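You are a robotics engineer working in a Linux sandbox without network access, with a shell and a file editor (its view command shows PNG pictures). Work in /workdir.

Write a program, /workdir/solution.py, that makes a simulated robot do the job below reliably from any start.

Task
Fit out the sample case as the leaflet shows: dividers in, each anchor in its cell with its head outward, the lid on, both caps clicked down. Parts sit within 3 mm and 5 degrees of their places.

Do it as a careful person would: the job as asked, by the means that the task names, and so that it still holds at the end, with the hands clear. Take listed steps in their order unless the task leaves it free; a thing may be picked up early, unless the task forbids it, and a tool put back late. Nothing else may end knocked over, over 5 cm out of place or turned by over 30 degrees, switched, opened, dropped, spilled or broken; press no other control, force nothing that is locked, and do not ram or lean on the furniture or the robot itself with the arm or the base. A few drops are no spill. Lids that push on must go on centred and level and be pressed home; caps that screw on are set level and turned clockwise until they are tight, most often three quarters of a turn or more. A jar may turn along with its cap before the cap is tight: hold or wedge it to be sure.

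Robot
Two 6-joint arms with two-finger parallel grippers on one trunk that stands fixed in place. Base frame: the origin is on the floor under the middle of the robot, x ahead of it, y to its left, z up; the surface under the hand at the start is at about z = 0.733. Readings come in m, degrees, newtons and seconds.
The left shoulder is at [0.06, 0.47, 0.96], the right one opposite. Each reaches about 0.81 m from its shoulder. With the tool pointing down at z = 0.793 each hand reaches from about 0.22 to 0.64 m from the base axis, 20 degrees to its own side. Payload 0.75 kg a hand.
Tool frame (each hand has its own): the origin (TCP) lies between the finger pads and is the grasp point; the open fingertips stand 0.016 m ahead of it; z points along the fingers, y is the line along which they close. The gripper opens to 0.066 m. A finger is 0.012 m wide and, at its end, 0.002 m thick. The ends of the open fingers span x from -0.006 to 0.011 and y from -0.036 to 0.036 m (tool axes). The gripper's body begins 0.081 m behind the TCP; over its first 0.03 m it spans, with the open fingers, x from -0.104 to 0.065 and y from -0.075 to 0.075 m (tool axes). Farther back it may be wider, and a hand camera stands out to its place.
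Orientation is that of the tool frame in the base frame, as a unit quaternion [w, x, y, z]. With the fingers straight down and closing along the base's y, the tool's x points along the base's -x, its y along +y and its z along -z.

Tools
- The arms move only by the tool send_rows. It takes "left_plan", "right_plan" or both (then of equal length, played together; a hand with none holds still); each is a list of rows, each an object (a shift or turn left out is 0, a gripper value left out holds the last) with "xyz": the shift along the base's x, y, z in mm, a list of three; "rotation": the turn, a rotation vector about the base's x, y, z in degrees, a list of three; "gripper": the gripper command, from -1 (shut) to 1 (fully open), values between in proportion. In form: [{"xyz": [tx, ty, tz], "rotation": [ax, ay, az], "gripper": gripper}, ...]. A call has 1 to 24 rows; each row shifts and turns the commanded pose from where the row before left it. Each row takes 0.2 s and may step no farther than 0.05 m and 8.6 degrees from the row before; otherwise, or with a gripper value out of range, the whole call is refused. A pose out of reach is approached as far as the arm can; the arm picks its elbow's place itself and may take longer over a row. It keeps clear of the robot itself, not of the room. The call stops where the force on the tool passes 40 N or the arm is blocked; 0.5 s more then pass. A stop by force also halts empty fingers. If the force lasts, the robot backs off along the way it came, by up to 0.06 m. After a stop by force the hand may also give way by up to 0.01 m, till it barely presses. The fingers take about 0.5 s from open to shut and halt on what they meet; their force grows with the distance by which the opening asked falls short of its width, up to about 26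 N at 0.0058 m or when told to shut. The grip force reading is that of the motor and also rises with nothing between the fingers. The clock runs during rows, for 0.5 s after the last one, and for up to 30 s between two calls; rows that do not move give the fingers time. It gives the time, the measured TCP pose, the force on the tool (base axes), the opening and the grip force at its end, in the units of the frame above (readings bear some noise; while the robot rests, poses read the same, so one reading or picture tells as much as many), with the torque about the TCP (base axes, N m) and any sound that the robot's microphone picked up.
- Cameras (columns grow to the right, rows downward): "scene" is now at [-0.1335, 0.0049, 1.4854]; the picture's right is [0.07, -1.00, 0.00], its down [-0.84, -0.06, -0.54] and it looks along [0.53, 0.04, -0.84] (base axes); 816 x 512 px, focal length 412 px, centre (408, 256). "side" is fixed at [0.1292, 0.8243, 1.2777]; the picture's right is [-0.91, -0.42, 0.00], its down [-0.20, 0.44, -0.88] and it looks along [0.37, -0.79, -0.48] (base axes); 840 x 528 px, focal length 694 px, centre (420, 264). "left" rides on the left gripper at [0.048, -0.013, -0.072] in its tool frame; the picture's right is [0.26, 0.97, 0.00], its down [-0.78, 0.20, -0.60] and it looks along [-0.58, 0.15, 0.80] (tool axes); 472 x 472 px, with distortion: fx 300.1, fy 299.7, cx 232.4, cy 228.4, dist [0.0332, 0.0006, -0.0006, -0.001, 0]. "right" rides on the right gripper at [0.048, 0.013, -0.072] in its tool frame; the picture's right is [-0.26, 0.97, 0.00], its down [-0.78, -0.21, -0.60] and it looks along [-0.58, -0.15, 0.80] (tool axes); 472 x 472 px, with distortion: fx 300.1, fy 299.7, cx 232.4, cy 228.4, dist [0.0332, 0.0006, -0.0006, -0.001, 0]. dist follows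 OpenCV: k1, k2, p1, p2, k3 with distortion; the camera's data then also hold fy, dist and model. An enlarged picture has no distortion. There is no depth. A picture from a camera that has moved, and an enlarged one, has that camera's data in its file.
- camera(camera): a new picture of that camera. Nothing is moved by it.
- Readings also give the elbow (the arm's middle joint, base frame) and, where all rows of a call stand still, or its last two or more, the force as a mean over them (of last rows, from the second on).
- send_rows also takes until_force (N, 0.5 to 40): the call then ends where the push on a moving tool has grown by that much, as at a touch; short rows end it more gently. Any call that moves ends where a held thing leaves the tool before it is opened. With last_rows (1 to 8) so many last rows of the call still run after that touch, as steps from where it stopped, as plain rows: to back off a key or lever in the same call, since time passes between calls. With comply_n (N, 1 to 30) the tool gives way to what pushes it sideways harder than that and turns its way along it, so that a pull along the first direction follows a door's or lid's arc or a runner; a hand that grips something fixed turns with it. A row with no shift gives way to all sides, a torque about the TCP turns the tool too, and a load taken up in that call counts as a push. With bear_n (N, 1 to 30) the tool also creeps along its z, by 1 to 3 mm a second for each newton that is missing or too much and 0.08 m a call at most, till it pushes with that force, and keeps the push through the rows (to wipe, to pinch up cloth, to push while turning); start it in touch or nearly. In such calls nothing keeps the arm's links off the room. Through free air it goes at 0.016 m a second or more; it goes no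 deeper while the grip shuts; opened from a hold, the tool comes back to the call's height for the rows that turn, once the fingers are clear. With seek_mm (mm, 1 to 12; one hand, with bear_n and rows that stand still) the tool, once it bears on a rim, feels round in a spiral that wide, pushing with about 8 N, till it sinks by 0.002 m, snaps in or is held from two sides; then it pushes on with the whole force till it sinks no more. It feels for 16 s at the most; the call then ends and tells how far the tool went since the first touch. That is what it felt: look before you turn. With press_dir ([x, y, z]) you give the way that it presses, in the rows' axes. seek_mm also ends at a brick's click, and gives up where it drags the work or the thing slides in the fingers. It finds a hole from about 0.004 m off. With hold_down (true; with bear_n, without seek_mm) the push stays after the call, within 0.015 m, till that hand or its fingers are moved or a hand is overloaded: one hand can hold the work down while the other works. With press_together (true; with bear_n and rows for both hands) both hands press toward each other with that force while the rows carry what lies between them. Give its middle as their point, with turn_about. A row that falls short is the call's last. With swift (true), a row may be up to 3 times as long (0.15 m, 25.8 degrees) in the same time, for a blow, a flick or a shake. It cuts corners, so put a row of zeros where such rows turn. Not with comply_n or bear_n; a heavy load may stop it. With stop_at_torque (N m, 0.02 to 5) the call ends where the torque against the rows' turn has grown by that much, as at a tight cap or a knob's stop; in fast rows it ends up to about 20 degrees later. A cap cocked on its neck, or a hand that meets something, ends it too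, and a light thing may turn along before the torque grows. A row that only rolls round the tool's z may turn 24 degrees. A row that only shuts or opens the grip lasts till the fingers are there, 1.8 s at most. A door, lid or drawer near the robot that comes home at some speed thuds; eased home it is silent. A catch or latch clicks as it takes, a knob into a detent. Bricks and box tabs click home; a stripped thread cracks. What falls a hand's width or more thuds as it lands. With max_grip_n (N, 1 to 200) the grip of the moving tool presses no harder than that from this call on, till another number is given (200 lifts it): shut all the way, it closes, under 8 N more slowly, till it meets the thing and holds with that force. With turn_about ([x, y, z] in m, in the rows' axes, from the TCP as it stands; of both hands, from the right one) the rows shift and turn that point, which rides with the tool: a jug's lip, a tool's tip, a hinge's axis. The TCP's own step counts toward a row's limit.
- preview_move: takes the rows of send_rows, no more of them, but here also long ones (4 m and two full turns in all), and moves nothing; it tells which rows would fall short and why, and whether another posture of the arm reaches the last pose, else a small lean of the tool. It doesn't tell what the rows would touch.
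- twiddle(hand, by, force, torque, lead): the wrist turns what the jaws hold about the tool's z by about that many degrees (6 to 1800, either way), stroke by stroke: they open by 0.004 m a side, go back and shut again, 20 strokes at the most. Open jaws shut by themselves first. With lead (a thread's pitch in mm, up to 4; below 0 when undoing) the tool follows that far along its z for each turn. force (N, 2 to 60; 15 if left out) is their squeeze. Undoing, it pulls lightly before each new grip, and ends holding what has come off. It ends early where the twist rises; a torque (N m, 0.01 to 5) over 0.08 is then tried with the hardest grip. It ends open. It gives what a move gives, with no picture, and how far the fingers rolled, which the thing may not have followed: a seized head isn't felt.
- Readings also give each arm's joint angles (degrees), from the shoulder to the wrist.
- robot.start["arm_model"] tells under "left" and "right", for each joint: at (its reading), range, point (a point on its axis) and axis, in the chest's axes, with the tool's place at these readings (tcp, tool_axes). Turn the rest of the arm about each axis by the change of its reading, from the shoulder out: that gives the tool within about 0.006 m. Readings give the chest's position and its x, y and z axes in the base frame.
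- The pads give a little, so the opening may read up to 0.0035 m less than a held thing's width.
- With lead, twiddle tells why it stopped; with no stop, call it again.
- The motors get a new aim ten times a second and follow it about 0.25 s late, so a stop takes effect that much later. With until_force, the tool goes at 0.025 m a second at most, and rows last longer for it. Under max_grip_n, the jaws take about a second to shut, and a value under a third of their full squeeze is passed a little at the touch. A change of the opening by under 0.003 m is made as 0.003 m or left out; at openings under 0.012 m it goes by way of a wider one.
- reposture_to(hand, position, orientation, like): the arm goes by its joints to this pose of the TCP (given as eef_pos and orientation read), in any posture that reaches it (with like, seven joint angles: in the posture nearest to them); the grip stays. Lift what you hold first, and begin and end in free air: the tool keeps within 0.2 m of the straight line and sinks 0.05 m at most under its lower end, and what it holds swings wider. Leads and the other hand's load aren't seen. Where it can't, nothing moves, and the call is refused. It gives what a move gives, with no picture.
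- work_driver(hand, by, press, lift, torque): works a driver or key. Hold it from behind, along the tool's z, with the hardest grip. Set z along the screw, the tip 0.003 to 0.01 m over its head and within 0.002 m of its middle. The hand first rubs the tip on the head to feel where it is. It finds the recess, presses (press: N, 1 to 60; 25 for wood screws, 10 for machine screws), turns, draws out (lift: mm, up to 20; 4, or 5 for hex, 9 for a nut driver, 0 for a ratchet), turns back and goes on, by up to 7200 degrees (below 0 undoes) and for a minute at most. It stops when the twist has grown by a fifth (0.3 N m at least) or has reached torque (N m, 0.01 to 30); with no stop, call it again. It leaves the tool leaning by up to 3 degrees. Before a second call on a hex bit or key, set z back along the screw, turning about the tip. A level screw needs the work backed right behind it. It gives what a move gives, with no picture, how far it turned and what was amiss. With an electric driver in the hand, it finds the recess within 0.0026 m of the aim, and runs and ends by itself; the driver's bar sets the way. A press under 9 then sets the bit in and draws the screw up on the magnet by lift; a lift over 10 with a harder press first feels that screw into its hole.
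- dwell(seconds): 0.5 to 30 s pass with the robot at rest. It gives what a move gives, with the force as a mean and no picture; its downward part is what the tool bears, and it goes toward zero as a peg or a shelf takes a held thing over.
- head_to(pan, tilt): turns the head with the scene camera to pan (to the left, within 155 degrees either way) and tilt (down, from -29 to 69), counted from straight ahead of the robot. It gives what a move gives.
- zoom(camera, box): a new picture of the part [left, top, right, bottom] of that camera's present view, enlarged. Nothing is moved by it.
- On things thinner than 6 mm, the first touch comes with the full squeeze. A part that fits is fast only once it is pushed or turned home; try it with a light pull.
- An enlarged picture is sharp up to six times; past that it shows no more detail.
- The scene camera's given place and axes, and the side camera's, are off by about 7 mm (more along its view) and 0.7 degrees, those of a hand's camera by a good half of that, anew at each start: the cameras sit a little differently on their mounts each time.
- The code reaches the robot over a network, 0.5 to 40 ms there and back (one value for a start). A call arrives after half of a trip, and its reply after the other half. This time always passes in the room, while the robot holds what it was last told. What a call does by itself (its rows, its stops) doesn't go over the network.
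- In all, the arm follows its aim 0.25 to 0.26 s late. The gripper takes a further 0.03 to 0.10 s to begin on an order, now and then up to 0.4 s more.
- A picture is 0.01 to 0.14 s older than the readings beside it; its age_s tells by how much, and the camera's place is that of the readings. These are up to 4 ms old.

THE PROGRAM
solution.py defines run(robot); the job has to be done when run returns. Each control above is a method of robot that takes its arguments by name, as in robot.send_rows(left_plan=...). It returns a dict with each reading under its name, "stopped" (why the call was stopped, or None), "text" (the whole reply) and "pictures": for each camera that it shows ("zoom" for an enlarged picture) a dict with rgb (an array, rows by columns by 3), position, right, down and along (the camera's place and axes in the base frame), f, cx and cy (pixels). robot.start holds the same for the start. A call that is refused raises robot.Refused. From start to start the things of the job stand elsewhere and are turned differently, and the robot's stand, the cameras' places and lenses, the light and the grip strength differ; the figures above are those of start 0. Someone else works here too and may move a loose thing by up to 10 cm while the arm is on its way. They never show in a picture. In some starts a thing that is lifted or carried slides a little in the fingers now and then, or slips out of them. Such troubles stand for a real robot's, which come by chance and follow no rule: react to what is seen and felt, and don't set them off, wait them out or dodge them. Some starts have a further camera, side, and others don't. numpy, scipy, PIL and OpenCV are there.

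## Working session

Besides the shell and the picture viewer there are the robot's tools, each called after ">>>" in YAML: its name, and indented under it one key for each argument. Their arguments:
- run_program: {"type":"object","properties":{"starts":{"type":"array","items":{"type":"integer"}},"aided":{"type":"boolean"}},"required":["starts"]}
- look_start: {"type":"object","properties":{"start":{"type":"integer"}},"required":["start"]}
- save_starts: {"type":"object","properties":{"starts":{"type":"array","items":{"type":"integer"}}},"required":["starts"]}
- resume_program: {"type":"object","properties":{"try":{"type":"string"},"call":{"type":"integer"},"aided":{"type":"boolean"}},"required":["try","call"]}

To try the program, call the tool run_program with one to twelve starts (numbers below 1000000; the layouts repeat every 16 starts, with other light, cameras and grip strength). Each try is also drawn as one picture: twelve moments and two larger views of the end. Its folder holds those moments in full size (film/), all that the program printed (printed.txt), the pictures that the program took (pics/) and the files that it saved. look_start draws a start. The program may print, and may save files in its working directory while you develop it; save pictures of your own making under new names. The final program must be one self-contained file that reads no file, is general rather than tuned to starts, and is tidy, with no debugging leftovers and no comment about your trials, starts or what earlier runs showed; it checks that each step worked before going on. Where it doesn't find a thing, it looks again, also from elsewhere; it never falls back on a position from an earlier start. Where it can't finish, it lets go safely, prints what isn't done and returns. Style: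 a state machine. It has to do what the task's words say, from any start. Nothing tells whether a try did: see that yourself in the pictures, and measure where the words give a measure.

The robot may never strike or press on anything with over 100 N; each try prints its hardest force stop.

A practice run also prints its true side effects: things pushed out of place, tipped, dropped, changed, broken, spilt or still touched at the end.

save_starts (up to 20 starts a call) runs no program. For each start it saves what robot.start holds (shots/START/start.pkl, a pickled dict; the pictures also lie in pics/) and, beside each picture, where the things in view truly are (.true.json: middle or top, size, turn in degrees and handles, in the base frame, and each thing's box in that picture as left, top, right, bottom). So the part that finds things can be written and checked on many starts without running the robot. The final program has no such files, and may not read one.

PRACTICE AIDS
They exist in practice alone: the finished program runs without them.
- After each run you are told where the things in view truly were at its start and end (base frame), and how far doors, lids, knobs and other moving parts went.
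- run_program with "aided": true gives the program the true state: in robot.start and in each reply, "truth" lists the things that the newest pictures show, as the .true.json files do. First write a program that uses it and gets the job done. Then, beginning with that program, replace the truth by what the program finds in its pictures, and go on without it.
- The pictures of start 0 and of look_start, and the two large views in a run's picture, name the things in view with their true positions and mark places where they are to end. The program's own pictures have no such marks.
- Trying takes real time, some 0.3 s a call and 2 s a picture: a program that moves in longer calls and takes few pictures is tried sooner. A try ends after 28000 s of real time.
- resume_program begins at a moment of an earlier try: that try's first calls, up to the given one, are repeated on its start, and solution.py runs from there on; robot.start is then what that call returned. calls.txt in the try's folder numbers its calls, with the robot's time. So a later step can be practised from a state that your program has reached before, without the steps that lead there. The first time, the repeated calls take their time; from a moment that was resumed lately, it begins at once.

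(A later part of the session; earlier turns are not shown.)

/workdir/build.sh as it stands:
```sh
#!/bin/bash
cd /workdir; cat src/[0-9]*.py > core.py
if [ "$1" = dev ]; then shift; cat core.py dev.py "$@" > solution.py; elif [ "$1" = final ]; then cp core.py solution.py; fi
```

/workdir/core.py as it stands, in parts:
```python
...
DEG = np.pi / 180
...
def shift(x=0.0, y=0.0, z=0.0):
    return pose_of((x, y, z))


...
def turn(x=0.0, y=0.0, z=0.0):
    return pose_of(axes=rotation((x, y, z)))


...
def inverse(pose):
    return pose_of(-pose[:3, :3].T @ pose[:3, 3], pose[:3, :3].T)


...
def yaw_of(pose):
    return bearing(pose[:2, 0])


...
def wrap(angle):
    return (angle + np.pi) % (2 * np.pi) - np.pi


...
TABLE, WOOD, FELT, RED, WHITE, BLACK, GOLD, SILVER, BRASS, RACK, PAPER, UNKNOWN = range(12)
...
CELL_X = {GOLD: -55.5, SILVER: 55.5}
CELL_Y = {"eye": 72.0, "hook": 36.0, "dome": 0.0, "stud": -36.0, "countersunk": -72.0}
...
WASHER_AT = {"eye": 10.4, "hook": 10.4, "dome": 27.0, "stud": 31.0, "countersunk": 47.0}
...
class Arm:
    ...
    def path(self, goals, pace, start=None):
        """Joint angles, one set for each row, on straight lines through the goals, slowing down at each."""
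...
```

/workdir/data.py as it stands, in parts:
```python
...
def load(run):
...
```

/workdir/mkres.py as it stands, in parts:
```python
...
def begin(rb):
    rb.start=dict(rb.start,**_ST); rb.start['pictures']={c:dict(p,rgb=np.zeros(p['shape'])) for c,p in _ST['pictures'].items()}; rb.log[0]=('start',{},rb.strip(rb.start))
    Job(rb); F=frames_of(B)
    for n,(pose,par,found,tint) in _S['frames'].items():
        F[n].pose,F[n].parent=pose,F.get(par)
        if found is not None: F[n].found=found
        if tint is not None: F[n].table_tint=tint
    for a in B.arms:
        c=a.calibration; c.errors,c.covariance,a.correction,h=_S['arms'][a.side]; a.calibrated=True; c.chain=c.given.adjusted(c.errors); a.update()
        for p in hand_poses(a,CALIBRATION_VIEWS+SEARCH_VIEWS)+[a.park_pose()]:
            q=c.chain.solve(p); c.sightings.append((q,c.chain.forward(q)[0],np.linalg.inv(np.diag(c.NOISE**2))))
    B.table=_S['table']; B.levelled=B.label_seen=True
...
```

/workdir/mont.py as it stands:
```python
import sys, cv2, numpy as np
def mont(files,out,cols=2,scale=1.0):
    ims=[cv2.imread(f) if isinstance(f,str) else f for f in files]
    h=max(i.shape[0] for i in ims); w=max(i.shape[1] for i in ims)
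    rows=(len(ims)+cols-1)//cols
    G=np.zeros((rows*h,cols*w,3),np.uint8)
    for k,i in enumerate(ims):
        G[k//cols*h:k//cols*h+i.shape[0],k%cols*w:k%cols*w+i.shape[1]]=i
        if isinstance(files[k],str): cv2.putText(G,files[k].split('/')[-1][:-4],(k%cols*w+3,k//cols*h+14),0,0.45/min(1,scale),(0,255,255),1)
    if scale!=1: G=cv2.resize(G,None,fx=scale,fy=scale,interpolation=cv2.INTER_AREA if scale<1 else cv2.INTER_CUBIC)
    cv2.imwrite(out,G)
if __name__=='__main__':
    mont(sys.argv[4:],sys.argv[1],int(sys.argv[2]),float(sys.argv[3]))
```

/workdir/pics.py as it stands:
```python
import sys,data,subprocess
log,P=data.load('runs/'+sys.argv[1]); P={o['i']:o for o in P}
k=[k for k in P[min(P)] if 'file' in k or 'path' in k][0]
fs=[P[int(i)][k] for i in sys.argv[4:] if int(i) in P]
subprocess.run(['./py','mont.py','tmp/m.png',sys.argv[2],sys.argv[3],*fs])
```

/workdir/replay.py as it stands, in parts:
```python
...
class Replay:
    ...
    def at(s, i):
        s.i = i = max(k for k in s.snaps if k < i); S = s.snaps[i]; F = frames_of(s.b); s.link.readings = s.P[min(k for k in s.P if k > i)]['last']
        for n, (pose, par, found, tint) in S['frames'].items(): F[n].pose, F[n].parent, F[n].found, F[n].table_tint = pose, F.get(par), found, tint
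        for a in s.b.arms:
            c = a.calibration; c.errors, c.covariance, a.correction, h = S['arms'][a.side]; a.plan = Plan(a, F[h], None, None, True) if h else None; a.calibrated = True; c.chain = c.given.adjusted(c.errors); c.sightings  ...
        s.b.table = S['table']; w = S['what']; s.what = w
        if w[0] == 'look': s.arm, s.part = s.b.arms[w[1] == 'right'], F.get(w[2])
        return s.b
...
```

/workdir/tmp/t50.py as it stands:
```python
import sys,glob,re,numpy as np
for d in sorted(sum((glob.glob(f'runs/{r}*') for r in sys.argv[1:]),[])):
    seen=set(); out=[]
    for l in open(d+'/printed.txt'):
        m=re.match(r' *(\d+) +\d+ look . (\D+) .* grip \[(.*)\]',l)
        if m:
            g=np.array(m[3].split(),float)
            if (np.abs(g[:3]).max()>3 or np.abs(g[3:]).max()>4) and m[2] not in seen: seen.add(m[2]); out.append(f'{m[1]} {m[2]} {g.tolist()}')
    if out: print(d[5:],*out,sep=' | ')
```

```bash
cd /workdir && sed -i 's/getattr(f, .table_tint., None))/getattr(f, "last_tint", None))/' dev.py && sed -i 's/F\[n\].table_tint = pose, F.get(par), found, tint/F[n].last_tint, F[n].first_tint = pose, F.get(par), found, tint, tint/' replay.py && sed -i 's/F\[n\].table_tint=tint/F[n].last_tint=F[n].first_tint=tint/' mkres.py && awk '/SEAT gold dome/,/SEATED gold dome/' runs/041_start140/printed.txt | cut -c1-200 | tail -22;  awk '/SEAT silver dome/,/SEATED silver dome/' runs/041_start140/printed.txt | cut -c1-200 | tail -14; grep -E "ROLLED|INSPECT|TRUE" runs/041_start140/printed.txt | cut -c1-200
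```

```text
 603  810 look l gold dome anchor 0.84 0.92 0.00 0.87 0.98 0.00 dh [-0.2 -0.2  0.1 -0.1 -0.2  0. ]
 604  812   gap 0 -> 13.4 32.8
 605  814   go [520. 365.  47.] miss [-0.4  0.3 -1.7  0.2  0.3 -0. ]
 606  815   go [520. 365. 112.] miss [-0.6  0.4 -2.8  0.1  0.1  0.3]
 608  824   go [355.  91. 112.] miss [ 0.4  0.6  0.9  0.1  0.4 -0. ]
 611  824 look l gold dome anchor 0.88 0.94 0.94 0.79 0.94 0.89 dh [ 0.4 -0.3 -0.6 -0.1  0.3 -0. ] grip [ 0.8  1.1 -0.2  0.3  0.4  0.4]
 612  828   go [354.  91.  70.] miss [-0.7 -0.1  1.4 -0.   0.2 -0.2]
 615  828 look l gold dome anchor 0.84 0.94 0.94 0.84 0.93 0.94 dh [ 0.1 -0.3  0.1  0.1  0.  -0.1] grip [ 0.9  1.1 -0.3  0.3  0.3  0.5]
 618  828 look l gold dome anchor 0.85 0.94 0.94 0.84 0.98 0.94 dh [ 0. -0. -0.  0.  0. -0.] grip [ 0.8  1.1 -0.3  0.3  0.2  0.5]
 619  836   go [354.  91.  39.] miss [-1.   0.2  1.2  0.2  0.3 -0.1]
 620  838   go [354.  91.  39.] miss [-0.3  1.4 -1.3  0.3  0.2  0.1]
 621  839   go [354.  91.  39.] miss [-1.   0.7 -1.1  0.1  0.3  0. ]
 622  840   go [354.  91.  39.] miss [ 0.6 -1.   0.9 -0.1  0.1  0. ]
 625  840 look l gold dome anchor 0.77 0.93 0.94 0.84 0.82 0.94 dh [-0.2 -0.   0.  -0.   0.2  0. ] grip [ 0.9  1.2 -0.5  0.3  0.4  0.5]
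 626  844   go [354.  91.  39.] miss [ 0.7  0.3 -0.7 -0.  -0.2 -0. ]
 627  846   go [354.  91.  39.] miss [ 1.5 -0.7  1.  -0.  -0.1 -0.2]
 628  847   go [354.  91.  39.] miss [ 0.1 -0.3 -0.1 -0.  -0.1 -0.2]
 631  847 look l gold dome anchor 0.76 0.93 0.94 0.84 0.79 0.88 dh [-0.1  0.1 -0.1 -0.  -0.   0. ] grip [ 0.9  1.2 -0.5  0.3  0.3  0.5]
 632  851   gap 16.3 -> 16.3 0.1
 633  853   go [353.  90.  69.] miss [ 0.8 -0.7  0.9 -0.3 -0.2  0.1]
 636  853 look l gold dome anchor 0.87 0.95 0.94 0.89 0.94 0.75 dh [ 0.3  0.  -0.   0.  -0.   0. ]
 636  853 SEATED gold dome anchor [2.4 5.4 0.  2.4 4.2 0. ] true [ 2.2  4.2 -0.2] roll 0
 843 1163   go [350.  -7.  40.] miss [ 0.5  0.4 -0.7  0.2  0.2 -0.4]
 844 1164   go [350.  -7.  40.] miss [ 0.8  1.9 -2.4  0.4  0.1  0.1]
 845 1165   go [350.  -7.  40.] miss [ 0.1  0.5 -2.1  0.   0.2  0.1]
 846 1167   go [350.  -7.  40.] miss [-0.6  0.5 -2.4  0.3  0.1  0.1]
 849 1167 look l silver dome anchor 0.86 0.94 0.90 0.93 0.98 0.90 dh [-0.2 -0.   0.4  0.1 -0.2 -0.1] grip [-0.6  0.3 -0.1  0.1  0.5 -0.2]
 850 1171   go [350.  -7.  40.] miss [-0.8  0.6 -1.3  0.  -0.   0.1]
 851 1172   go [350.  -7.  40.] miss [-0.2 -0.6  1.6  0.1  0.  -0.3]
 852 1174   go [350.  -7.  40.] miss [ 0.2 -0.7  1.5  0.  -0.  -0.1]
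 853 1175   go [350.  -7.  40.] miss [ 0.3 -0.7  1.5  0.1 -0.1  0.1]
 856 1175 look l silver dome anchor 0.82 0.93 0.90 0.90 0.98 0.97 dh [-0.  -0.  -0.1 -0.   0.  -0. ] grip [-0.6  0.3 -0.   0.1  0.4 -0.2]
 857 1178   gap 16.3 -> 16.3 0.0
 858 1180   go [350.  -8.  71.] miss [ 0.8 -1.4  0.2 -0.3 -0.1  0.2]
 861 1180 look l silver dome anchor 0.90 0.94 0.90 0.89 0.92 0.76 dh [ 0.2 -0.  -0.1  0.   0.1  0.1]
 861 1180 SEATED silver dome anchor [-2.2  6.4  0.  -2.2  3.8  0. ] true [-2.7  4.8 -0.2] roll -0
 948 1305 INSPECT x [-0.   0.1  2.5  0.1 -0.5  0.1 -0.4 -2.3 -0.3  0.2] y [ 0.3  0.3  3.4  0.2  0.4 -0.5 -0.4  5.4 -0.2  0.5] not seated ['lid', 'first cap', 'second cap']
 948 1305    TRUE x [-0.8 -0.9  2.3  0.4 -0.8  0.3 -0.8 -2.7 -0.5  0.4] y [-0.8 -0.9  2.2 -0.9 -1.  -1.  -1.1  4.8 -0.2 -0.2]
 981 1362 ROLLED gold dome anchor left 3.5 [2.5 3.4] [ 2.3  2.2 -0.2] -> [ 2.5 -1.2] [ 2.5 -1.8 -0.2]
1010 1417 ROLLED silver dome anchor right 3.5 [-2.3  5.1] [-3.3 -2.3 -0.2] -> [-2.5 -1.5] [-2.4 -1.2 -0.2]
1018 1437 INSPECT x [ 0.1  0.2  2.9  0.1 -0.5  0.2 -0.4 -2.6 -0.3  0.2] y [ 0.3  0.3 -1.1  0.1  0.3 -0.5 -0.4 -1.4 -0.3  0.4] not seated ['lid', 'first cap', 'second cap']
1018 1437    TRUE x [-0.8 -0.9  2.5  0.4 -0.8  0.3 -0.8 -2.4 -0.5  0.4] y [-0.8 -0.9 -1.8 -0.9 -1.  -1.  -1.1 -1.2 -0.2 -0.2]
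1074 1524 INSPECT x [ 0.2  0.1  3.   0.1 -0.6 -0.  -0.5 -2.6 -0.3  0.1] y [ 0.1  0.2 -1.1  0.1  0.3 -0.7 -0.5 -1.5 -0.3  0.3] not seated ['first cap', 'second cap'] [ 0.6  0.3  0.   0.6  0.3 -0. ]
1074 1524    TRUE x [-0.8 -0.9  2.5  0.4 -0.8  0.3 -0.8 -2.4 -0.5  0.4] y [-0.8 -0.9 -1.8 -0.9 -1.  -1.  -1.1 -1.2 -0.2 -0.2]
1234 1739 INSPECT x [ 0.2  0.2  3.1  0.1 -0.6 -0.1 -0.5 -2.9 -0.4  0.1] y [ 0.1  0.1 -1.4  0.   0.2 -0.8 -0.5 -1.6 -0.4  0.2] not seated [] [ 0.8  0.2 -0.   0.8  0.2  0. ] [0.7 0.3 0.  0.7 0.3 0. ] [-
1234 1739    TRUE x [-0.8 -0.9  2.5  0.4 -0.8  0.3 -0.8 -3.4 -0.5  0.4] y [-0.8 -0.9 -1.8 -0.9 -1.  -1.  -1.1 -1.3 -0.2 -0.2]
```

```bash
cd /workdir && ./py pics.py 041_start140 3 1.0 629 630 631 634 635 636 && ls runs/041_start140 | head -5; ls runs/041_start140/*.jpg | wc -l
```

```text
calls.txt
film
film.png
log.pkl
o0040.jpg
222
```

View /workdir/tmp/m.png

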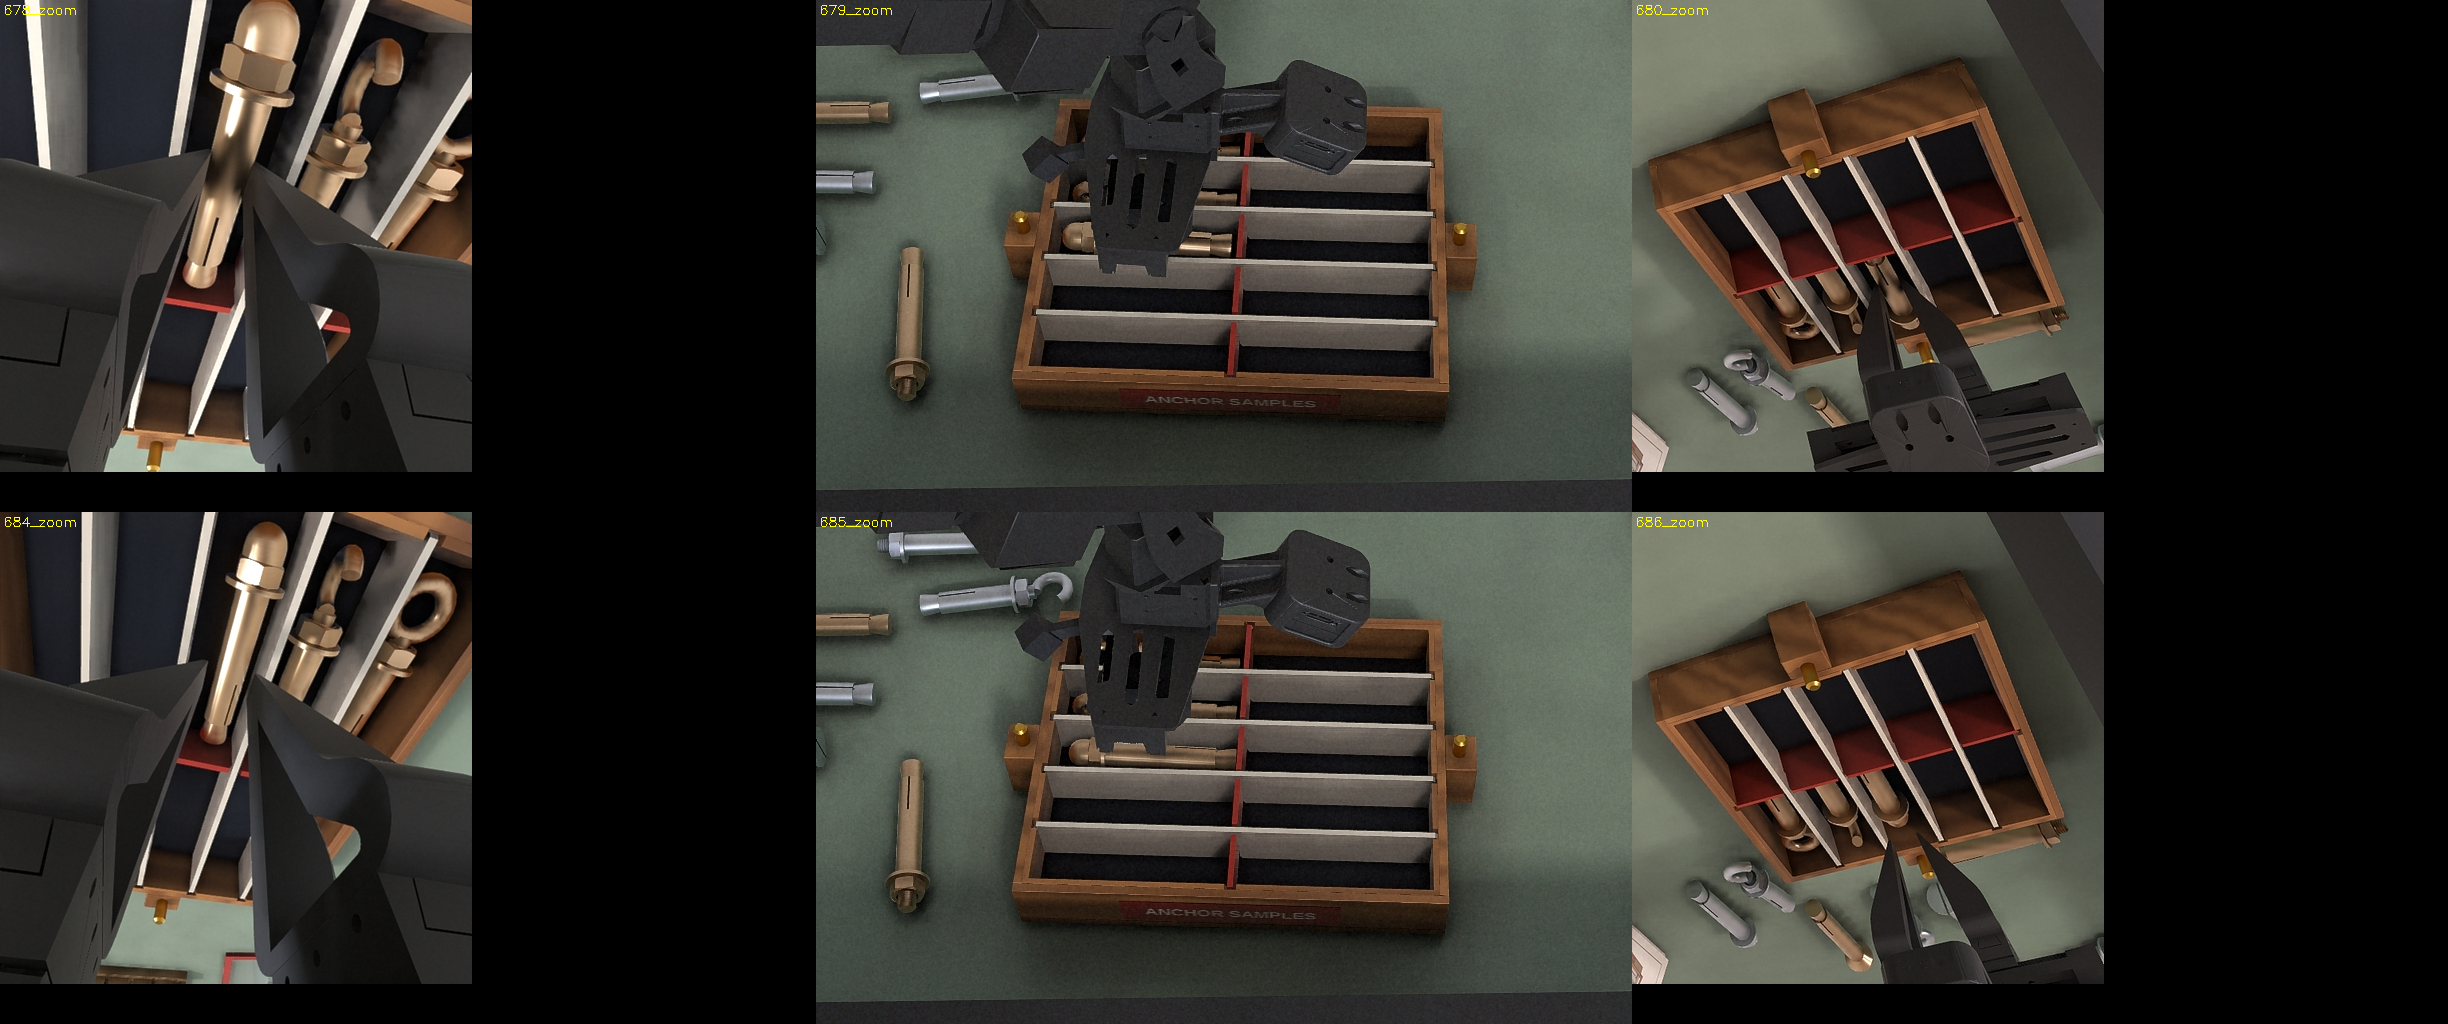

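```bash
cd /workdir && cat tmp/t43.py; cat data.py; grep -n "def tpose" -A6 dev.py
```

```text
# per seat: tilt, true roll before the release, y and roll after, y of the well
import pickle,sys,glob,re,numpy as np
from core import *
def tpose(t): return shift(*np.array(t['centre']) * 1000) @ turn(z=t['yaw'] * DEG)
R=collections.defaultdict(list)
for d in sorted(sum([glob.glob(f'runs/{r}*') for r in sys.argv[1:]],[])):
    try: log=pickle.load(open(d+'/log.pkl','rb'))
    except Exception: continue
    for l in open(d+'/printed.txt'):
        m=re.match(r' *(\d+) +\d+ SEAT (\w+) (\w+) anchor \w+ \[(.*?)\]',l)
        if m: lean,tilt=map(float,m[4].split())
        m=re.match(r' *(\d+) +\d+ SEATED (\w+) (\w+) anchor \[(.*?)\]',l)
        if not m: continue
        i=int(m[1]); nm=f'{m[2]} {m[3]} anchor'; e=np.array(m[4].split(),float); y=(e[1]+e[4])/2; slope=5/(WASHER_AT[m[3]]+49); s=1 if m[2]=='gold' else -1
        def roll(j):
            while True:
                T={x['name']:x for x in log[j][2].get('truth') or []}
                if nm in T and 'wooden sample case' in T and log[j][0]=='zoom': break
                j-=1
            dev=wrap(yaw_of(inverse(tpose(T['wooden sample case']))@tpose(T[nm]))-np.pi*(s>0)); return s*np.arctan2(np.sin(dev)*slope,np.cos(dev))/DEG
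        r0,r1=roll(i-5),roll(i); r=7+49*slope
        R[m[3],int(round(abs(tilt)/np.cos(lean*DEG)/15))].append('%.0f>%.0f y%.1f w%.1f'%(r0,r1,y,y-(r1-30*round(r0/30))*DEG*r))
for k in sorted(R):
    if k[0]!='hook': print(k,' | '.join(R[k]))
import pickle, cv2, numpy as np, glob
def load(run):
    log=pickle.load(open(run+'/log.pkl','rb')); out=[]; last=log[0][2]
    for i,(n,k,o) in enumerate(log):
        if 'left_eef_pos' in o: last=o
        if i and o['pictures']:
            c,p=list(o['pictures'].items())[0]
            out.append(dict(i=i,tag=o.get('tag'),cam=k['camera'],pic=p,kind=c,last=last,truth=o.get('truth')))
    files=[f for f in glob.glob(run+'/pics/*.png') if '/000_' not in f]
    files.sort(key=lambda f:int(f.split('/')[-1].split('_')[0]))
    assert len(files)==len(out),(len(files),len(out))
    for f,o in zip(files,out): o['file']=f
    return log,out
def pic(o):
    p=dict(o['pic']); p['rgb']=cv2.imread(o['file'])[...,::-1].copy(); return p
def proj(p,X):
    d=np.asarray(X)-p['position']*1000; z=d@p['along']
    return np.stack([p['cx']+p['f']*(d@p['right'])/z-.5,p['cy']+p['f']*(d@p['down'])/z-.5],-1)
def rect(p,O,a,b,xr,yr,s=8,grid=5,pj=None):
    xs=np.arange(xr[0]*s,xr[1]*s)/s; ys=np.arange(yr[1]*s,yr[0]*s,-1)/s
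    X=O+xs[None,:,None]*a+ys[:,None,None]*b
    uv=(pj(X) if pj else proj(p,X)).astype(np.float32)
    im=cv2.remap(p['rgb'],uv[...,0],uv[...,1],cv2.INTER_CUBIC)[...,::-1].copy()
    im=np.uint8(np.clip(im*(120/np.median(im)),0,255)); ov=im.copy()
    for x in range(-300,300,grid):
        if xr[0]<=x<xr[1]:
            c=int((x-xr[0])*s); cv2.line(ov,(c,0),(c,im.shape[0]),(255,255,0),1)
            if x%(2*grid)==0: cv2.putText(im,str(x),(c+1,10),0,0.35,(0,0,255)); cv2.putText(ov,str(x),(c+1,10),0,0.35,(0,0,255))
    for y in range(-300,300,grid):
        if yr[0]<y<=yr[1]:
            c=int((yr[1]-y)*s); cv2.line(ov,(0,c),(im.shape[1],c),(255,255,0),1)
            if y%(2*grid)==0: cv2.putText(im,str(y),(0,c-1),0,0.35,(0,0,255)); cv2.putText(ov,str(y),(0,c-1),0,0.35,(0,0,255))
    return cv2.addWeighted(im,0.75,ov,0.25,0)
43:def tpose(t): return shift(*np.array(t['centre']) * 1000) @ turn(z=t['yaw'] * DEG)
44-def hook(cls, name, after=None, before=None):
45-    real = getattr(cls, name)
46-    def f(self, *a, **k):
47-        if before: before(self, *a, **k)
48-        r = real(self, *a, **k)
49-        if after: after(self, r, *a, **k)
```

```bash
cd /workdir && cat > tmp/t53.py <<'EOF'
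# per seat: true pos before/after release in the anchor's own direction (x toward head)
import pickle,sys,glob,re,numpy as np
sys.path.insert(0,'/workdir')
from core import *
def tpose(t): return shift(*np.array(t['centre']) * 1000) @ turn(z=t['yaw'] * DEG)
R=collections.defaultdict(list)
for d in sorted(sum([glob.glob(f'runs/{r}*') for r in sys.argv[1:]],[])):
    try: log=pickle.load(open(d+'/log.pkl','rb'))
    except Exception: continue
    for l in open(d+'/printed.txt'):
        m=re.match(r' *(\d+) +\d+ SEAT (\w+) (\w+) anchor \w+ \[(.*?)\]',l)
        if m: lean,tilt=map(float,m[4].split())
        m=re.match(r' *(\d+) +\d+ SEATED (\w+) (\w+) anchor \[(.*?)\]',l)
        if not m: continue
        i=int(m[1]); nm=f'{m[2]} {m[3]} anchor'; e=np.array(m[4].split(),float); slope=5/(WASHER_AT[m[3]]+49); s=1 if m[2]=='gold' else -1
        def st(j):
            while True:
                T={x['name']:x for x in log[j][2].get('truth') or []}
                if nm in T and 'wooden sample case' in T and log[j][0]=='zoom': break
                j-=1
            L=inverse(tpose(T['wooden sample case']))@tpose(T[nm])
            dev=wrap(yaw_of(L)-np.pi*(s>0)); return np.r_[-s*(L[0,3]-CELL_X[GOLD if s>0 else SILVER]),L[1,3]-CELL_Y[m[3]],L[2,3],s*np.arctan2(np.sin(dev)*slope,np.cos(dev))/DEG]
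        a,b=st(i-5),st(i)
        R[m[3]].append(np.r_[int(d.split('start')[1]),i,lean,tilt,a[:2],a[2]-b[2],(b-a)[:2],a[3],b[3],-s*e[0]])
np.set_printoptions(precision=1,suppress=True,linewidth=200)
for k in R:
    A=np.array(R[k]); A=A[np.abs(A[:,4:6]).max(1)<10]; A=A[abs(A[:,7])<10]
    print(k,len(A),'before',A[:,4:6].mean(0),A[:,4:6].std(0),'drop',A[:,6].mean().round(1),'move',A[:,7:9].mean(0),A[:,7:9].std(0))
print('start call lean tilt x0 y0 drop dx dy roll0 roll1 seenx'); print(np.array(R['dome']))
EOF
./build.sh; ./py tmp/t53.py 034 041
```

```text
eye 44 before [ 0.  -0.3] [0.6 0.6] drop 12.0 move [0.1 0.5] [0.6 1.7]
hook 45 before [-0.1 -0.2] [0.6 0.7] drop 11.6 move [-0.1 -0.4] [0.5 2.6]
dome 46 before [0. 0.] [0.5 0.6] drop 12.0 move [-0.4 -0.1] [0.7 2.2]
stud 45 before [0.  0.1] [0.7 0.7] drop 11.4 move [-0.4 -0.4] [0.6 1.8]
countersunk 46 before [-0.1  0.1] [0.8 0.6] drop 11.5 move [0.  0.2] [0.6 0.9]
start call lean tilt x0 y0 drop dx dy roll0 roll1 seenx
[[124.  623.    4.    0.   -0.9  -0.4  11.   -1.   -0.1  -0.4  -0.5  -1.5]
 [124.  819.   13.    0.    0.1   0.3  13.   -0.4   4.1 -28.2  -2.7  -0.3]
 [125.  586.   12.  -28.    0.5   0.   12.    0.   -3.  -28.2 -43.3   0.1]
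 [125.  784.   12.   15.   -0.5   0.   13.    0.   -3.  -13.8 -28.2   0. ]
 [126.  583.    5.    0.    0.1  -1.2  12.   -1.1   0.9   0.2   0.4  -0.9]
 [126.  817.   13.    0.   -0.1  -0.7  13.   -0.9   1.1  -0.5  -0.    0.1]
 [127.  553.   -4.   15.    1.1  -0.6  12.   -0.5  -2.8 -13.8 -28.2   0.3]
 [127.  767.   -5.    0.   -0.3  -0.6  13.    0.    0.   -0.5  -0.    0.1]
 [128.  629.  -35.   15.   -0.5  -0.9  17.    0.1   3.  -12.9  -4.8   0.5]
 [128.  823.   13.    0.   -0.5  -0.1  12.    0.    0.    0.3  -0.   -0.2]
 [129.  638.   -4.   28.   -0.5   0.   11.   -1.1  -4.  -28.2 -36.9  -0. ]
 [129.  840.    4.    0.    0.5   1.   11.    0.    0.   -0.   -0.    0.5]
 [130.  661.   21.    0.    0.5  -0.9  15.    0.    0.    0.3   0.    1.1]
 [130.  944.    4.    0.    0.5   0.9   9.   -0.1   1.    0.9  15.9   0.1]
 [131.  612.   -4.   28.   -0.5   0.   10.    0.    1.  -25.1 -22.6   0.2]
 [131.  841.   13.    0.   -0.5  -0.   12.    0.    0.   -0.2  -0.   -0.6]
 [132.  605.   21.    0.   -0.5   0.   14.   -1.    0.  -28.2 -32.   -1.2]
 [132.  813.    4.    0.   -0.5  -0.    9.   -1.    1.    0.1   1.1  -1.1]
 [133.  622.    4.    0.    0.5  -0.   10.   -1.   -2.   -0.6  -2.8  -0.5]
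 [133.  868.   13.    0.    0.5   1.   13.   -0.1  -5.   -0.9 -20.5   0.7]
 [134.  599.   -4.    0.   -0.2  -0.2  11.    0.    0.   -0.3   0.    0.1]
 [134.  824.   12.   15.    0.8   0.1  12.   -0.6   4.1 -17.2  -0.1   0.9]
 [135.  627.  -12.   28.   -0.2   0.2  13.   -0.4  -4.  -28.2 -36.9   0.2]
 [135.  841.    4.    0.    0.8  -0.1  11.    0.    0.   -0.3  -0.    0.5]
 [137.  661.   -1.    0.    0.5   0.9  12.    0.    0.  -32.  -32.    0.3]
 [137.  849.   13.    0.   -0.5  -0.9  14.    0.    0.   -0.3  -0.   -0.1]
 [138.  596.   12.  -30.    0.6  -0.1  11.   -0.9  -2.1 -28.2 -36.9  -0.6]
 [138.  865.   13.    0.   -0.4   0.2  11.   -0.3  -4.    1.1 -17.2  -0.7]
 [139.  614.    4.  -30.    0.5  -1.   10.    0.    1.  -28.2 -28.2   0.6]
 [139.  828.   13.    0.   -0.5  -0.   13.    0.    0.   -0.5  -0.   -0.1]
 [140.  636.    4.    0.   -0.4   0.1  10.   -1.8   4.1  -0.6  32.   -2.4]
 [140.  861.   13.    0.    0.6  -0.1  14.   -3.3   4.8 -90.  -43.3  -2.2]
 [141.  607.   12.  -30.    0.5  -1.   11.    0.    0.  -32.  -28.2   0.6]
 [141.  819.   -4.    0.    0.5   0.   11.    0.    0.   -0.   -0.    0.3]
 [142.  582.    5.    0.   -0.3   1.2  13.   -1.1  -0.9  -0.1  -0.1  -0.4]
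 [142.  816.   13.    0.   -0.3  -1.2  12.   -0.1   1.    0.3  -0.   -0.3]
 [143.  550.   -4.    0.   -0.    0.3  10.    0.    0.    0.2   0.    0.4]
 [143.  796.   -5.    0.   -0.5   1.   12.    0.    0.    0.2   0.1  -0.1]
 [144.  689.   18.  -30.   -0.5   0.   14.   -0.9   3.  -32.  -28.2  -1. ]
 [144.  891.   13.    0.    0.5  -0.   13.    0.1  -3.  -14.8 -25.1   0.7]
 [145.  579.   -4.   30.   -0.5   0.   11.    0.    0.  -28.2 -32.    0.2]
 [145.  793.    4.    0.    0.5   1.   12.    0.    0.    0.5  -0.    0.7]
 [146.  709.   21.    0.    0.6   1.1  15.    0.    0.    0.5   0.    0.6]
 [146.  987.    4.    0.   -0.5   0.9  11.    0.    0.   -0.1  -0.    0.3]
 [147.  643.   -4.   30.    0.5   0.   11.   -1.    1.  -32.  -32.   -0.1]
 [147.  857.   13.    0.   -0.5   0.   13.    1.   -1.   -0.2  -0.    0.5]]
```

```bash
cd /workdir && cat > tmp/t54.py <<'EOF'
import pickle,sys,glob,re,numpy as np
sys.path.insert(0,'/workdir')
from core import *
np.set_printoptions(precision=1,suppress=True,linewidth=200)
def tpose(t): return shift(*np.array(t['centre']) * 1000) @ turn(z=t['yaw'] * DEG)
for d in sorted(sum([glob.glob(f'runs/{r}*') for r in sys.argv[1:]],[])):
    log=pickle.load(open(d+'/log.pkl','rb'))
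    for l in open(d+'/printed.txt'):
        m=re.match(r' *(\d+) +\d+ SEAT (\w+) (\w+) anchor (\w+) \[(.*?)\]',l)
        if m: side=m[4]; lean,tilt=map(float,m[5].split())
        m=re.match(r' *(\d+) +\d+ SEATED (\w+) (\w+) anchor \[(.*?)\]',l)
        if not m: continue
        i=int(m[1]); j=i-4; k=j-1
        while 'time' not in log[k][2] or side+'_eef_pos' not in log[k][2]: k-=1
        a,b=log[k][2],log[j][2]; e=np.array(m[4].split(),float)
        print(d[-3:],i,m[2],m[3],side[0],lean,tilt,(np.array(b[side+'_eef_pos'])-a[side+'_eef_pos'])*1000,round(a[side+'_finger_gap']*1000,1),round(b[side+'_finger_gap']*1000,1),np.array(b[side+'_force'])-a[side+'_force'],e[[0,1,4]],b.get('heard'))
print(log[j][1],log[j][2]['text'][:400])
EOF
./py tmp/t54.py 041_start140 041_start144; ./py tmp/t50.py 041_start140 | tail -12; grep -n "WASHER_AT =" src/*
```

```text
140 559 gold eye l -5.0 0.0 [ 0.3 -0.4  0.1] 13.1 16.3 [ 7.4 -6.4 -0.5] [-0.3 -0.6 -0.8] None
140 594 gold hook l 5.0 -4.0 [ 0.2 -0.5  0.1] 13.1 16.3 [ 2.3 -3.2  0. ] [ 0.1 -0.2 -0.7] None
140 636 gold dome l 4.0 0.0 [-1.2 -0.9  1. ] 13.1 16.3 [-2.1  0.8  0.7] [2.4 5.4 4.2] None
140 669 gold stud l 4.0 0.0 [ 0.2 -0.4  0.2] 13.1 16.3 [  7.7 -13.4  -2. ] [0.1 0.4 0.2] None
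140 704 gold countersunk l -3.0 0.0 [-0.5  1.2  0. ] 13.4 16.3 [-0.9  2.3  0.9] [-0.5 -0.3  0.4] None
140 740 silver eye l 14.0 0.0 [-0.5  0.5  0.2] 13.1 16.3 [-8.2 10.  -0.3] [-0.2 -0.7 -0.4] None
140 818 silver hook l -14.0 7.0 [0.  0.7 0.5] 13.1 16.3 [-2.9  3.5  0.3] [-0.3 -0.2 -0.7] None
140 861 silver dome l 13.0 0.0 [-0.2 -0.4  0.1] 13.1 16.3 [ 1.1 -0.4  0.1] [-2.2  6.4  3.8] None
140 902 silver stud l 4.0 0.0 [0.1 0.2 0.1] 13.1 16.3 [-1.8  2.7  0.8] [-0.4 -0.4 -0.3] None
140 942 silver countersunk l 3.0 0.0 [ 0.  -0.1  0.2] 13.4 16.3 [-0.1 -1.8  0.5] [0.1 0.4 0.3] None
144 582 gold eye l -5.0 0.0 [-0.1 -0.2  0.8] 13.2 16.2 [-0.8 -0.1  0.6] [-0.4 -0.6 -0.5] None
144 645 gold hook l 5.0 5.0 [-0.6  0.5 -0.7] 13.2 16.2 [ 1.1 -1.5 -0.2] [-0.5  0.1  2.6] None
144 689 gold dome l 18.0 -30.0 [0.8 0.4 0.7] 13.2 16.2 [-1.6  3.6  1.2] [1.  1.3 5.2] None
144 720 gold stud l 4.0 0.0 [ 0.3 -1.7  0.6] 13.2 16.2 [ 2.8 -5.7  1.1] [ 0.1  0.7 -0.2] None
144 757 gold countersunk l -3.0 0.0 [ 0.4 -0.6  0.4] 13.4 16.2 [-0.8 -0.9  0.8] [-0.2  0.   0.2] None
144 795 silver eye l -22.0 0.0 [ 1.2 -1.5  1.6] 13.2 16.2 [1.5 0.4 0.2] [0.4 1.6 2.6] None
144 837 silver hook l 5.0 -32.0 [ 1.2 -1.   1.8] 13.2 16.2 [ 0.4 -0.6  1.3] [ 0.3 -2.8 -4. ] None
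144 891 silver dome l 13.0 0.0 [ 0.9 -1.8  2. ] 13.4 16.5 [  6.5 -10.6   0.3] [ 0.7 -2.2 -3.7] None
144 945 silver stud l -4.0 -30.0 [ 0.  -0.4  0.1] 13.2 16.2 [-0.1  1.6  0.5] [-0.8  0.4  0.6] None
144 976 silver countersunk l 3.0 0.0 [ 0.6 -0.4  0. ] 13.4 16.2 [ 0.2 -1.8 -0.1] [-0.6  0.3  0.3] None
{'left_plan': [{'gripper': -0.49696969696969695}, {}]} time: 1326.3
left_eef_pos: [0.2695, -0.0228, 0.7696]
left_orientation: [-0.018, -0.673, 0.739, -0.025]
left_force: [1.2, -2.6, 2.6]
left_mean force: [1.85, -1.73, 2.41]
left_wrist_torque: [0.08, 0.06, 0.08]
left_finger_gap: 0.0162
left_finger_force: 0.1
left_joint angles: [66.6, 47.9, 0.0, 71.7, 1.4, 57.0, 150.4]
left_elbow: [0.1642, 0.2289, 1.117]
right_eef_pos: [0.2826, -0.5211, 1.0282]
right_or
041_start140 | 652 gold stud anchor [-0.5, 0.5, 3.6, 0.2, -0.9, -0.1] | 782 silver hook anchor [-1.2, 0.9, -3.2, -0.1, 3.3, -0.3] | 1118 first cap [0.8, -0.4, -1.7, -0.1, -4.3, -0.0]
src/20_models.py:22:WASHER_AT = {"eye": 10.4, "hook": 10.4, "dome": 27.0, "stud": 31.0, "countersunk": 47.0}
```

```bash
cd /workdir && grep -H "ROLLED" runs/041*/printed.txt | sed 's/runs.041_start//; s/.printed.txt://; s/ anchor//; s/  */ /g' | cut -c1-120; grep -n "^FLOOR\|^RIM\|FLOOR,\|RIM,\|CELL_X =\|GROOVES =" src/20_models.py | head
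```

```text
137 949 1289 ROLLED gold countersunk left 3.5 [-0. 2.6] [-0.2 2.8 0.4] -> [-0.1 0.4] [-0.3 0.8 0.4]
138 977 1317 ROLLED gold dome left 3.5 [ 0.8 -2. ] [ 1.2 -2.2 0.8] -> [ 0.8 -0.1] [ 1.4 -0.2 -0.2]
138 998 1348 ROLLED gold stud left 3.5 [0.7 3.7] [1.1 3.7 0.9] -> [ 0.8 -1.2] [ 0.8 -1.3 -0.1]
1381027 1400 ROLLED silver eye right 3.5 [0.7 2.6] [1.3 2.3 0.9] -> [ 0.8 -0. ] [ 1.1 -0.7 -0.1]
1381052 1443 ROLLED silver dome left 3.5 [-1. 3.9] [-1.1 3.2 0.8] -> [-0.8 -0.4] [-1.4 -0.8 -0.2]
139 946 1322 ROLLED gold eye left 3.5 [-0.9 4.5] [-1.3 4. -0.1] -> [-0.7 -1.5] [-1.2 -2. -0.1]
139 972 1374 ROLLED silver eye right 3.5 [-0.3 -1.9] [ 0.8 -3. 0.9] -> [-0.2 -0.6] [ 0.7 -1. -0.1]
139 996 1422 ROLLED silver hook left 3.5 [-0.7 1.8] [0.3 1. 0.7] -> [-0.5 1.7] [0.3 1. 0.7]
1391019 1459 ROLLED silver dome left 3.5 [-0.2 -3.1] [-0.4 -4. 0.8] -> [-0.2 0.1] [-0.5 -0. -0.2]
140 981 1362 ROLLED gold dome left 3.5 [2.5 3.4] [ 2.3 2.2 -0.2] -> [ 2.5 -1.2] [ 2.5 -1.8 -0.2]
1401010 1417 ROLLED silver dome right 3.5 [-2.3 5.1] [-3.3 -2.3 -0.2] -> [-2.5 -1.5] [-2.4 -1.2 -0.2]
142 940 1285 ROLLED silver stud right 3.5 [ 0.4 -2.1] [ 0.3 -2.2 -0.1] -> [ 0. -0.4] [-0.8 -0.3 -0.1]
1441007 1394 ROLLED gold dome left 3.5 [0.9 2.5] [ 1.5 2.1 -0.2] -> [ 1. -3.6] [ 0.6 -4. -0.2]
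1441033 1440 ROLLED silver eye right 3.5 [0.4 2.4] [ 0.7 2. -0.1] -> [ 0.3 -0. ] [ 0.7 -0. -0.1]
1441067 1494 ROLLED silver hook left 3.5 [0.2 4.1] [ 0.3 4. -0.3] -> [0.4 0. ] [ 0.4 -0. -0.3]
1441090 1536 ROLLED silver dome right 3.5 [ 0.5 -2.7] [ 0.6 -3. -0.2] -> [ 0.6 -2.8] [ 0.6 -3. -0.2]
1441119 1588 ROLLED gold dome left 3.5 [ 0.9 -3.7] [ 0.6 -4. -0.2] -> [ 1.2 -3.6] [ 1.6 -3.9 -0.2]
1441143 1629 ROLLED silver dome right 3.5 [ 0.5 -2.8] [ 0.6 -3. -0.2] -> [0.3 2.4] [ 0.5 2. -0.2]
1441173 1687 ROLLED gold dome left 3.5 [ 1.1 -3.6] [ 1.6 -3.9 -0.2] -> [1.4 1.6] [ 1.5 2.1 -0.2]
1441206 1745 ROLLED silver dome right 3.5 [0.2 2.3] [ 0.5 2. -0.2] -> [0.4 2.3] [ 0.5 2. -0.2]
1441237 1798 ROLLED silver dome right 3.5 [0.3 2.3] [ 0.5 2. -0.2] -> [0.5 2.8] [ 0.5 3. -0.2]
145 896 1253 ROLLED gold eye left 3.5 [0.4 4. ] [-0.3 4. -0.1] -> [ 0. -0.5] [-0.2 -1. -0.1]
145 921 1293 ROLLED gold dome left 3.5 [-0.2 -2.5] [ 0.5 -3. 0.8] -> [-0.2 -0.6] [ 0.5 -1. -0.2]
1461099 1471 ROLLED gold eye left 3.5 [-0.1 -2.8] [-1.7 -2.9 0.9] -> [-0.2 0.1] [-1.8 0.1 -0.1]
147 975 1289 ROLLED gold dome left 3.5 [ 0.2 -2.6] [ 0.5 -3. 0.8] -> [-0.1 0. ] [-0.5 0. -0.2]
1471005 1328 ROLLED silver hook left 3.5 [-0.9 4.5] [-1. 4. 0.7] -> [-0.9 -0.5] [-1. 0. 0.7]
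6:FLOOR, RIM = 6.0, 36.0
9:GROOVES = (-54.0, -18.0, 18.0, 54.0)
19:CELL_X = {GOLD: -55.5, SILVER: 55.5}
103:    inner_x, inner_y, heights = CASE_X - WALL, CASE_Y - WALL, (FLOOR, RIM)
111:                   (BRASS, lathe([(RIM, 4), (PIN_TOP - 1.5, 4), (PIN_TOP, 2.5)], 2) + [s * PIN_X, 0, 0])]
135:        pieces.append((RACK, box((x - 10, x + 10), (a + 2, b - 2), (RACK_FLOOR, RACK_FLOOR + 9))))
```

```bash
cd /workdir && cat tmp/xs.py | head -60; cat mkres.py; sed -n '/def touch_plan/,/^    def [a-z_]*(self[^)]*):$/p' src/85_plans.py | head -30
```

```text
def sample(a,n,dt,tag):
    out=[]
    for i in range(n):
        B.link.picture('scene',B.camera.box_around(a.corners(20))); t=RB.truth[a.name]
        L=inverse(tpose(RB.truth['wooden sample case']))@tpose(t); dev=wrap(yaw_of(L)-np.pi*(a.metal==GOLD))
        out.append('%.0f/%.1f'%(true_of(a)[1],np.arctan2(np.sin(dev)*abs(a.lies[0][2,0]),np.cos(dev))/DEG))
        if len(out)>5 and len(set(out[-6:]))==1: out=out[:-5]; break
        _time.sleep(dt)
    say('X',tag,' '.join(out))
def tip(arm,a): return (inverse(B.case.world())@arm.hand.pose@PINCH)[:3,3]-a.seats[0][:3,3]
real_wb=Anchor.way_back
Anchor.way_back=lambda a: real_wb(a) or a.FLAT*a.lies[0][2,3]*np.random.choice([-1,1])
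def troll(a):
    B.link.picture('scene',B.camera.box_around(a.corners(20))); t=RB.truth[a.name]
    L=inverse(tpose(RB.truth['wooden sample case']))@tpose(t); dev=wrap(yaw_of(L)-np.pi*(a.metal==GOLD))
    return np.arctan2(np.sin(dev)*abs(a.lies[0][2,0]),np.cos(dev))*a.lies[0][2,3]*(1 if a.metal==GOLD else -1)
"""mkres.py RUN_startN call -> tmp/res.py with begin(rb), which restores the job as it was at that call (needs a snap there)"""
import pickle,sys,base64,zlib
log=pickle.load(open(f'runs/{sys.argv[1]}/log.pkl','rb')); i=int(sys.argv[2])
S=log[i][2]['snap'][-1]; st={k:log[0][2][k] for k in ('arm_model','chest position','chest axes','pictures')}
open('tmp/res.py','w').write('''
import base64,zlib
_S,_ST=_pk.loads(zlib.decompress(base64.b64decode(%r)))
def begin(rb):
    rb.start=dict(rb.start,**_ST); rb.start['pictures']={c:dict(p,rgb=np.zeros(p['shape'])) for c,p in _ST['pictures'].items()}; rb.log[0]=('start',{},rb.strip(rb.start))
    Job(rb); F=frames_of(B)
    for n,(pose,par,found,tint) in _S['frames'].items():
        F[n].pose,F[n].parent=pose,F.get(par)
        if found is not None: F[n].found=found
        if tint is not None: F[n].last_tint=F[n].first_tint=tint
    for a in B.arms:
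        c=a.calibration; c.errors,c.covariance,a.correction,h=_S['arms'][a.side]; a.calibrated=True; c.chain=c.given.adjusted(c.errors); a.update()
        for p in hand_poses(a,CALIBRATION_VIEWS+SEARCH_VIEWS)+[a.park_pose()]:
            q=c.chain.solve(p); c.sightings.append((q,c.chain.forward(q)[0],np.linalg.inv(np.diag(c.NOISE**2))))
    B.table=_S['table']; B.levelled=B.label_seen=True
'''%base64.b64encode(zlib.compress(pickle.dumps((S,st)))))
    def touch_plan(self, part):
        """A way to put the fingertips on a part that is in its seat."""
        for _, arm, grasp in self.picks(part, part.touches()):
            return Plan(arm, part, grasp, next(filter(part.sits_in, part.seats)), True)
        raise Setback(f"no hand reaches the {part.name}")

    def viewpoint(self):
```

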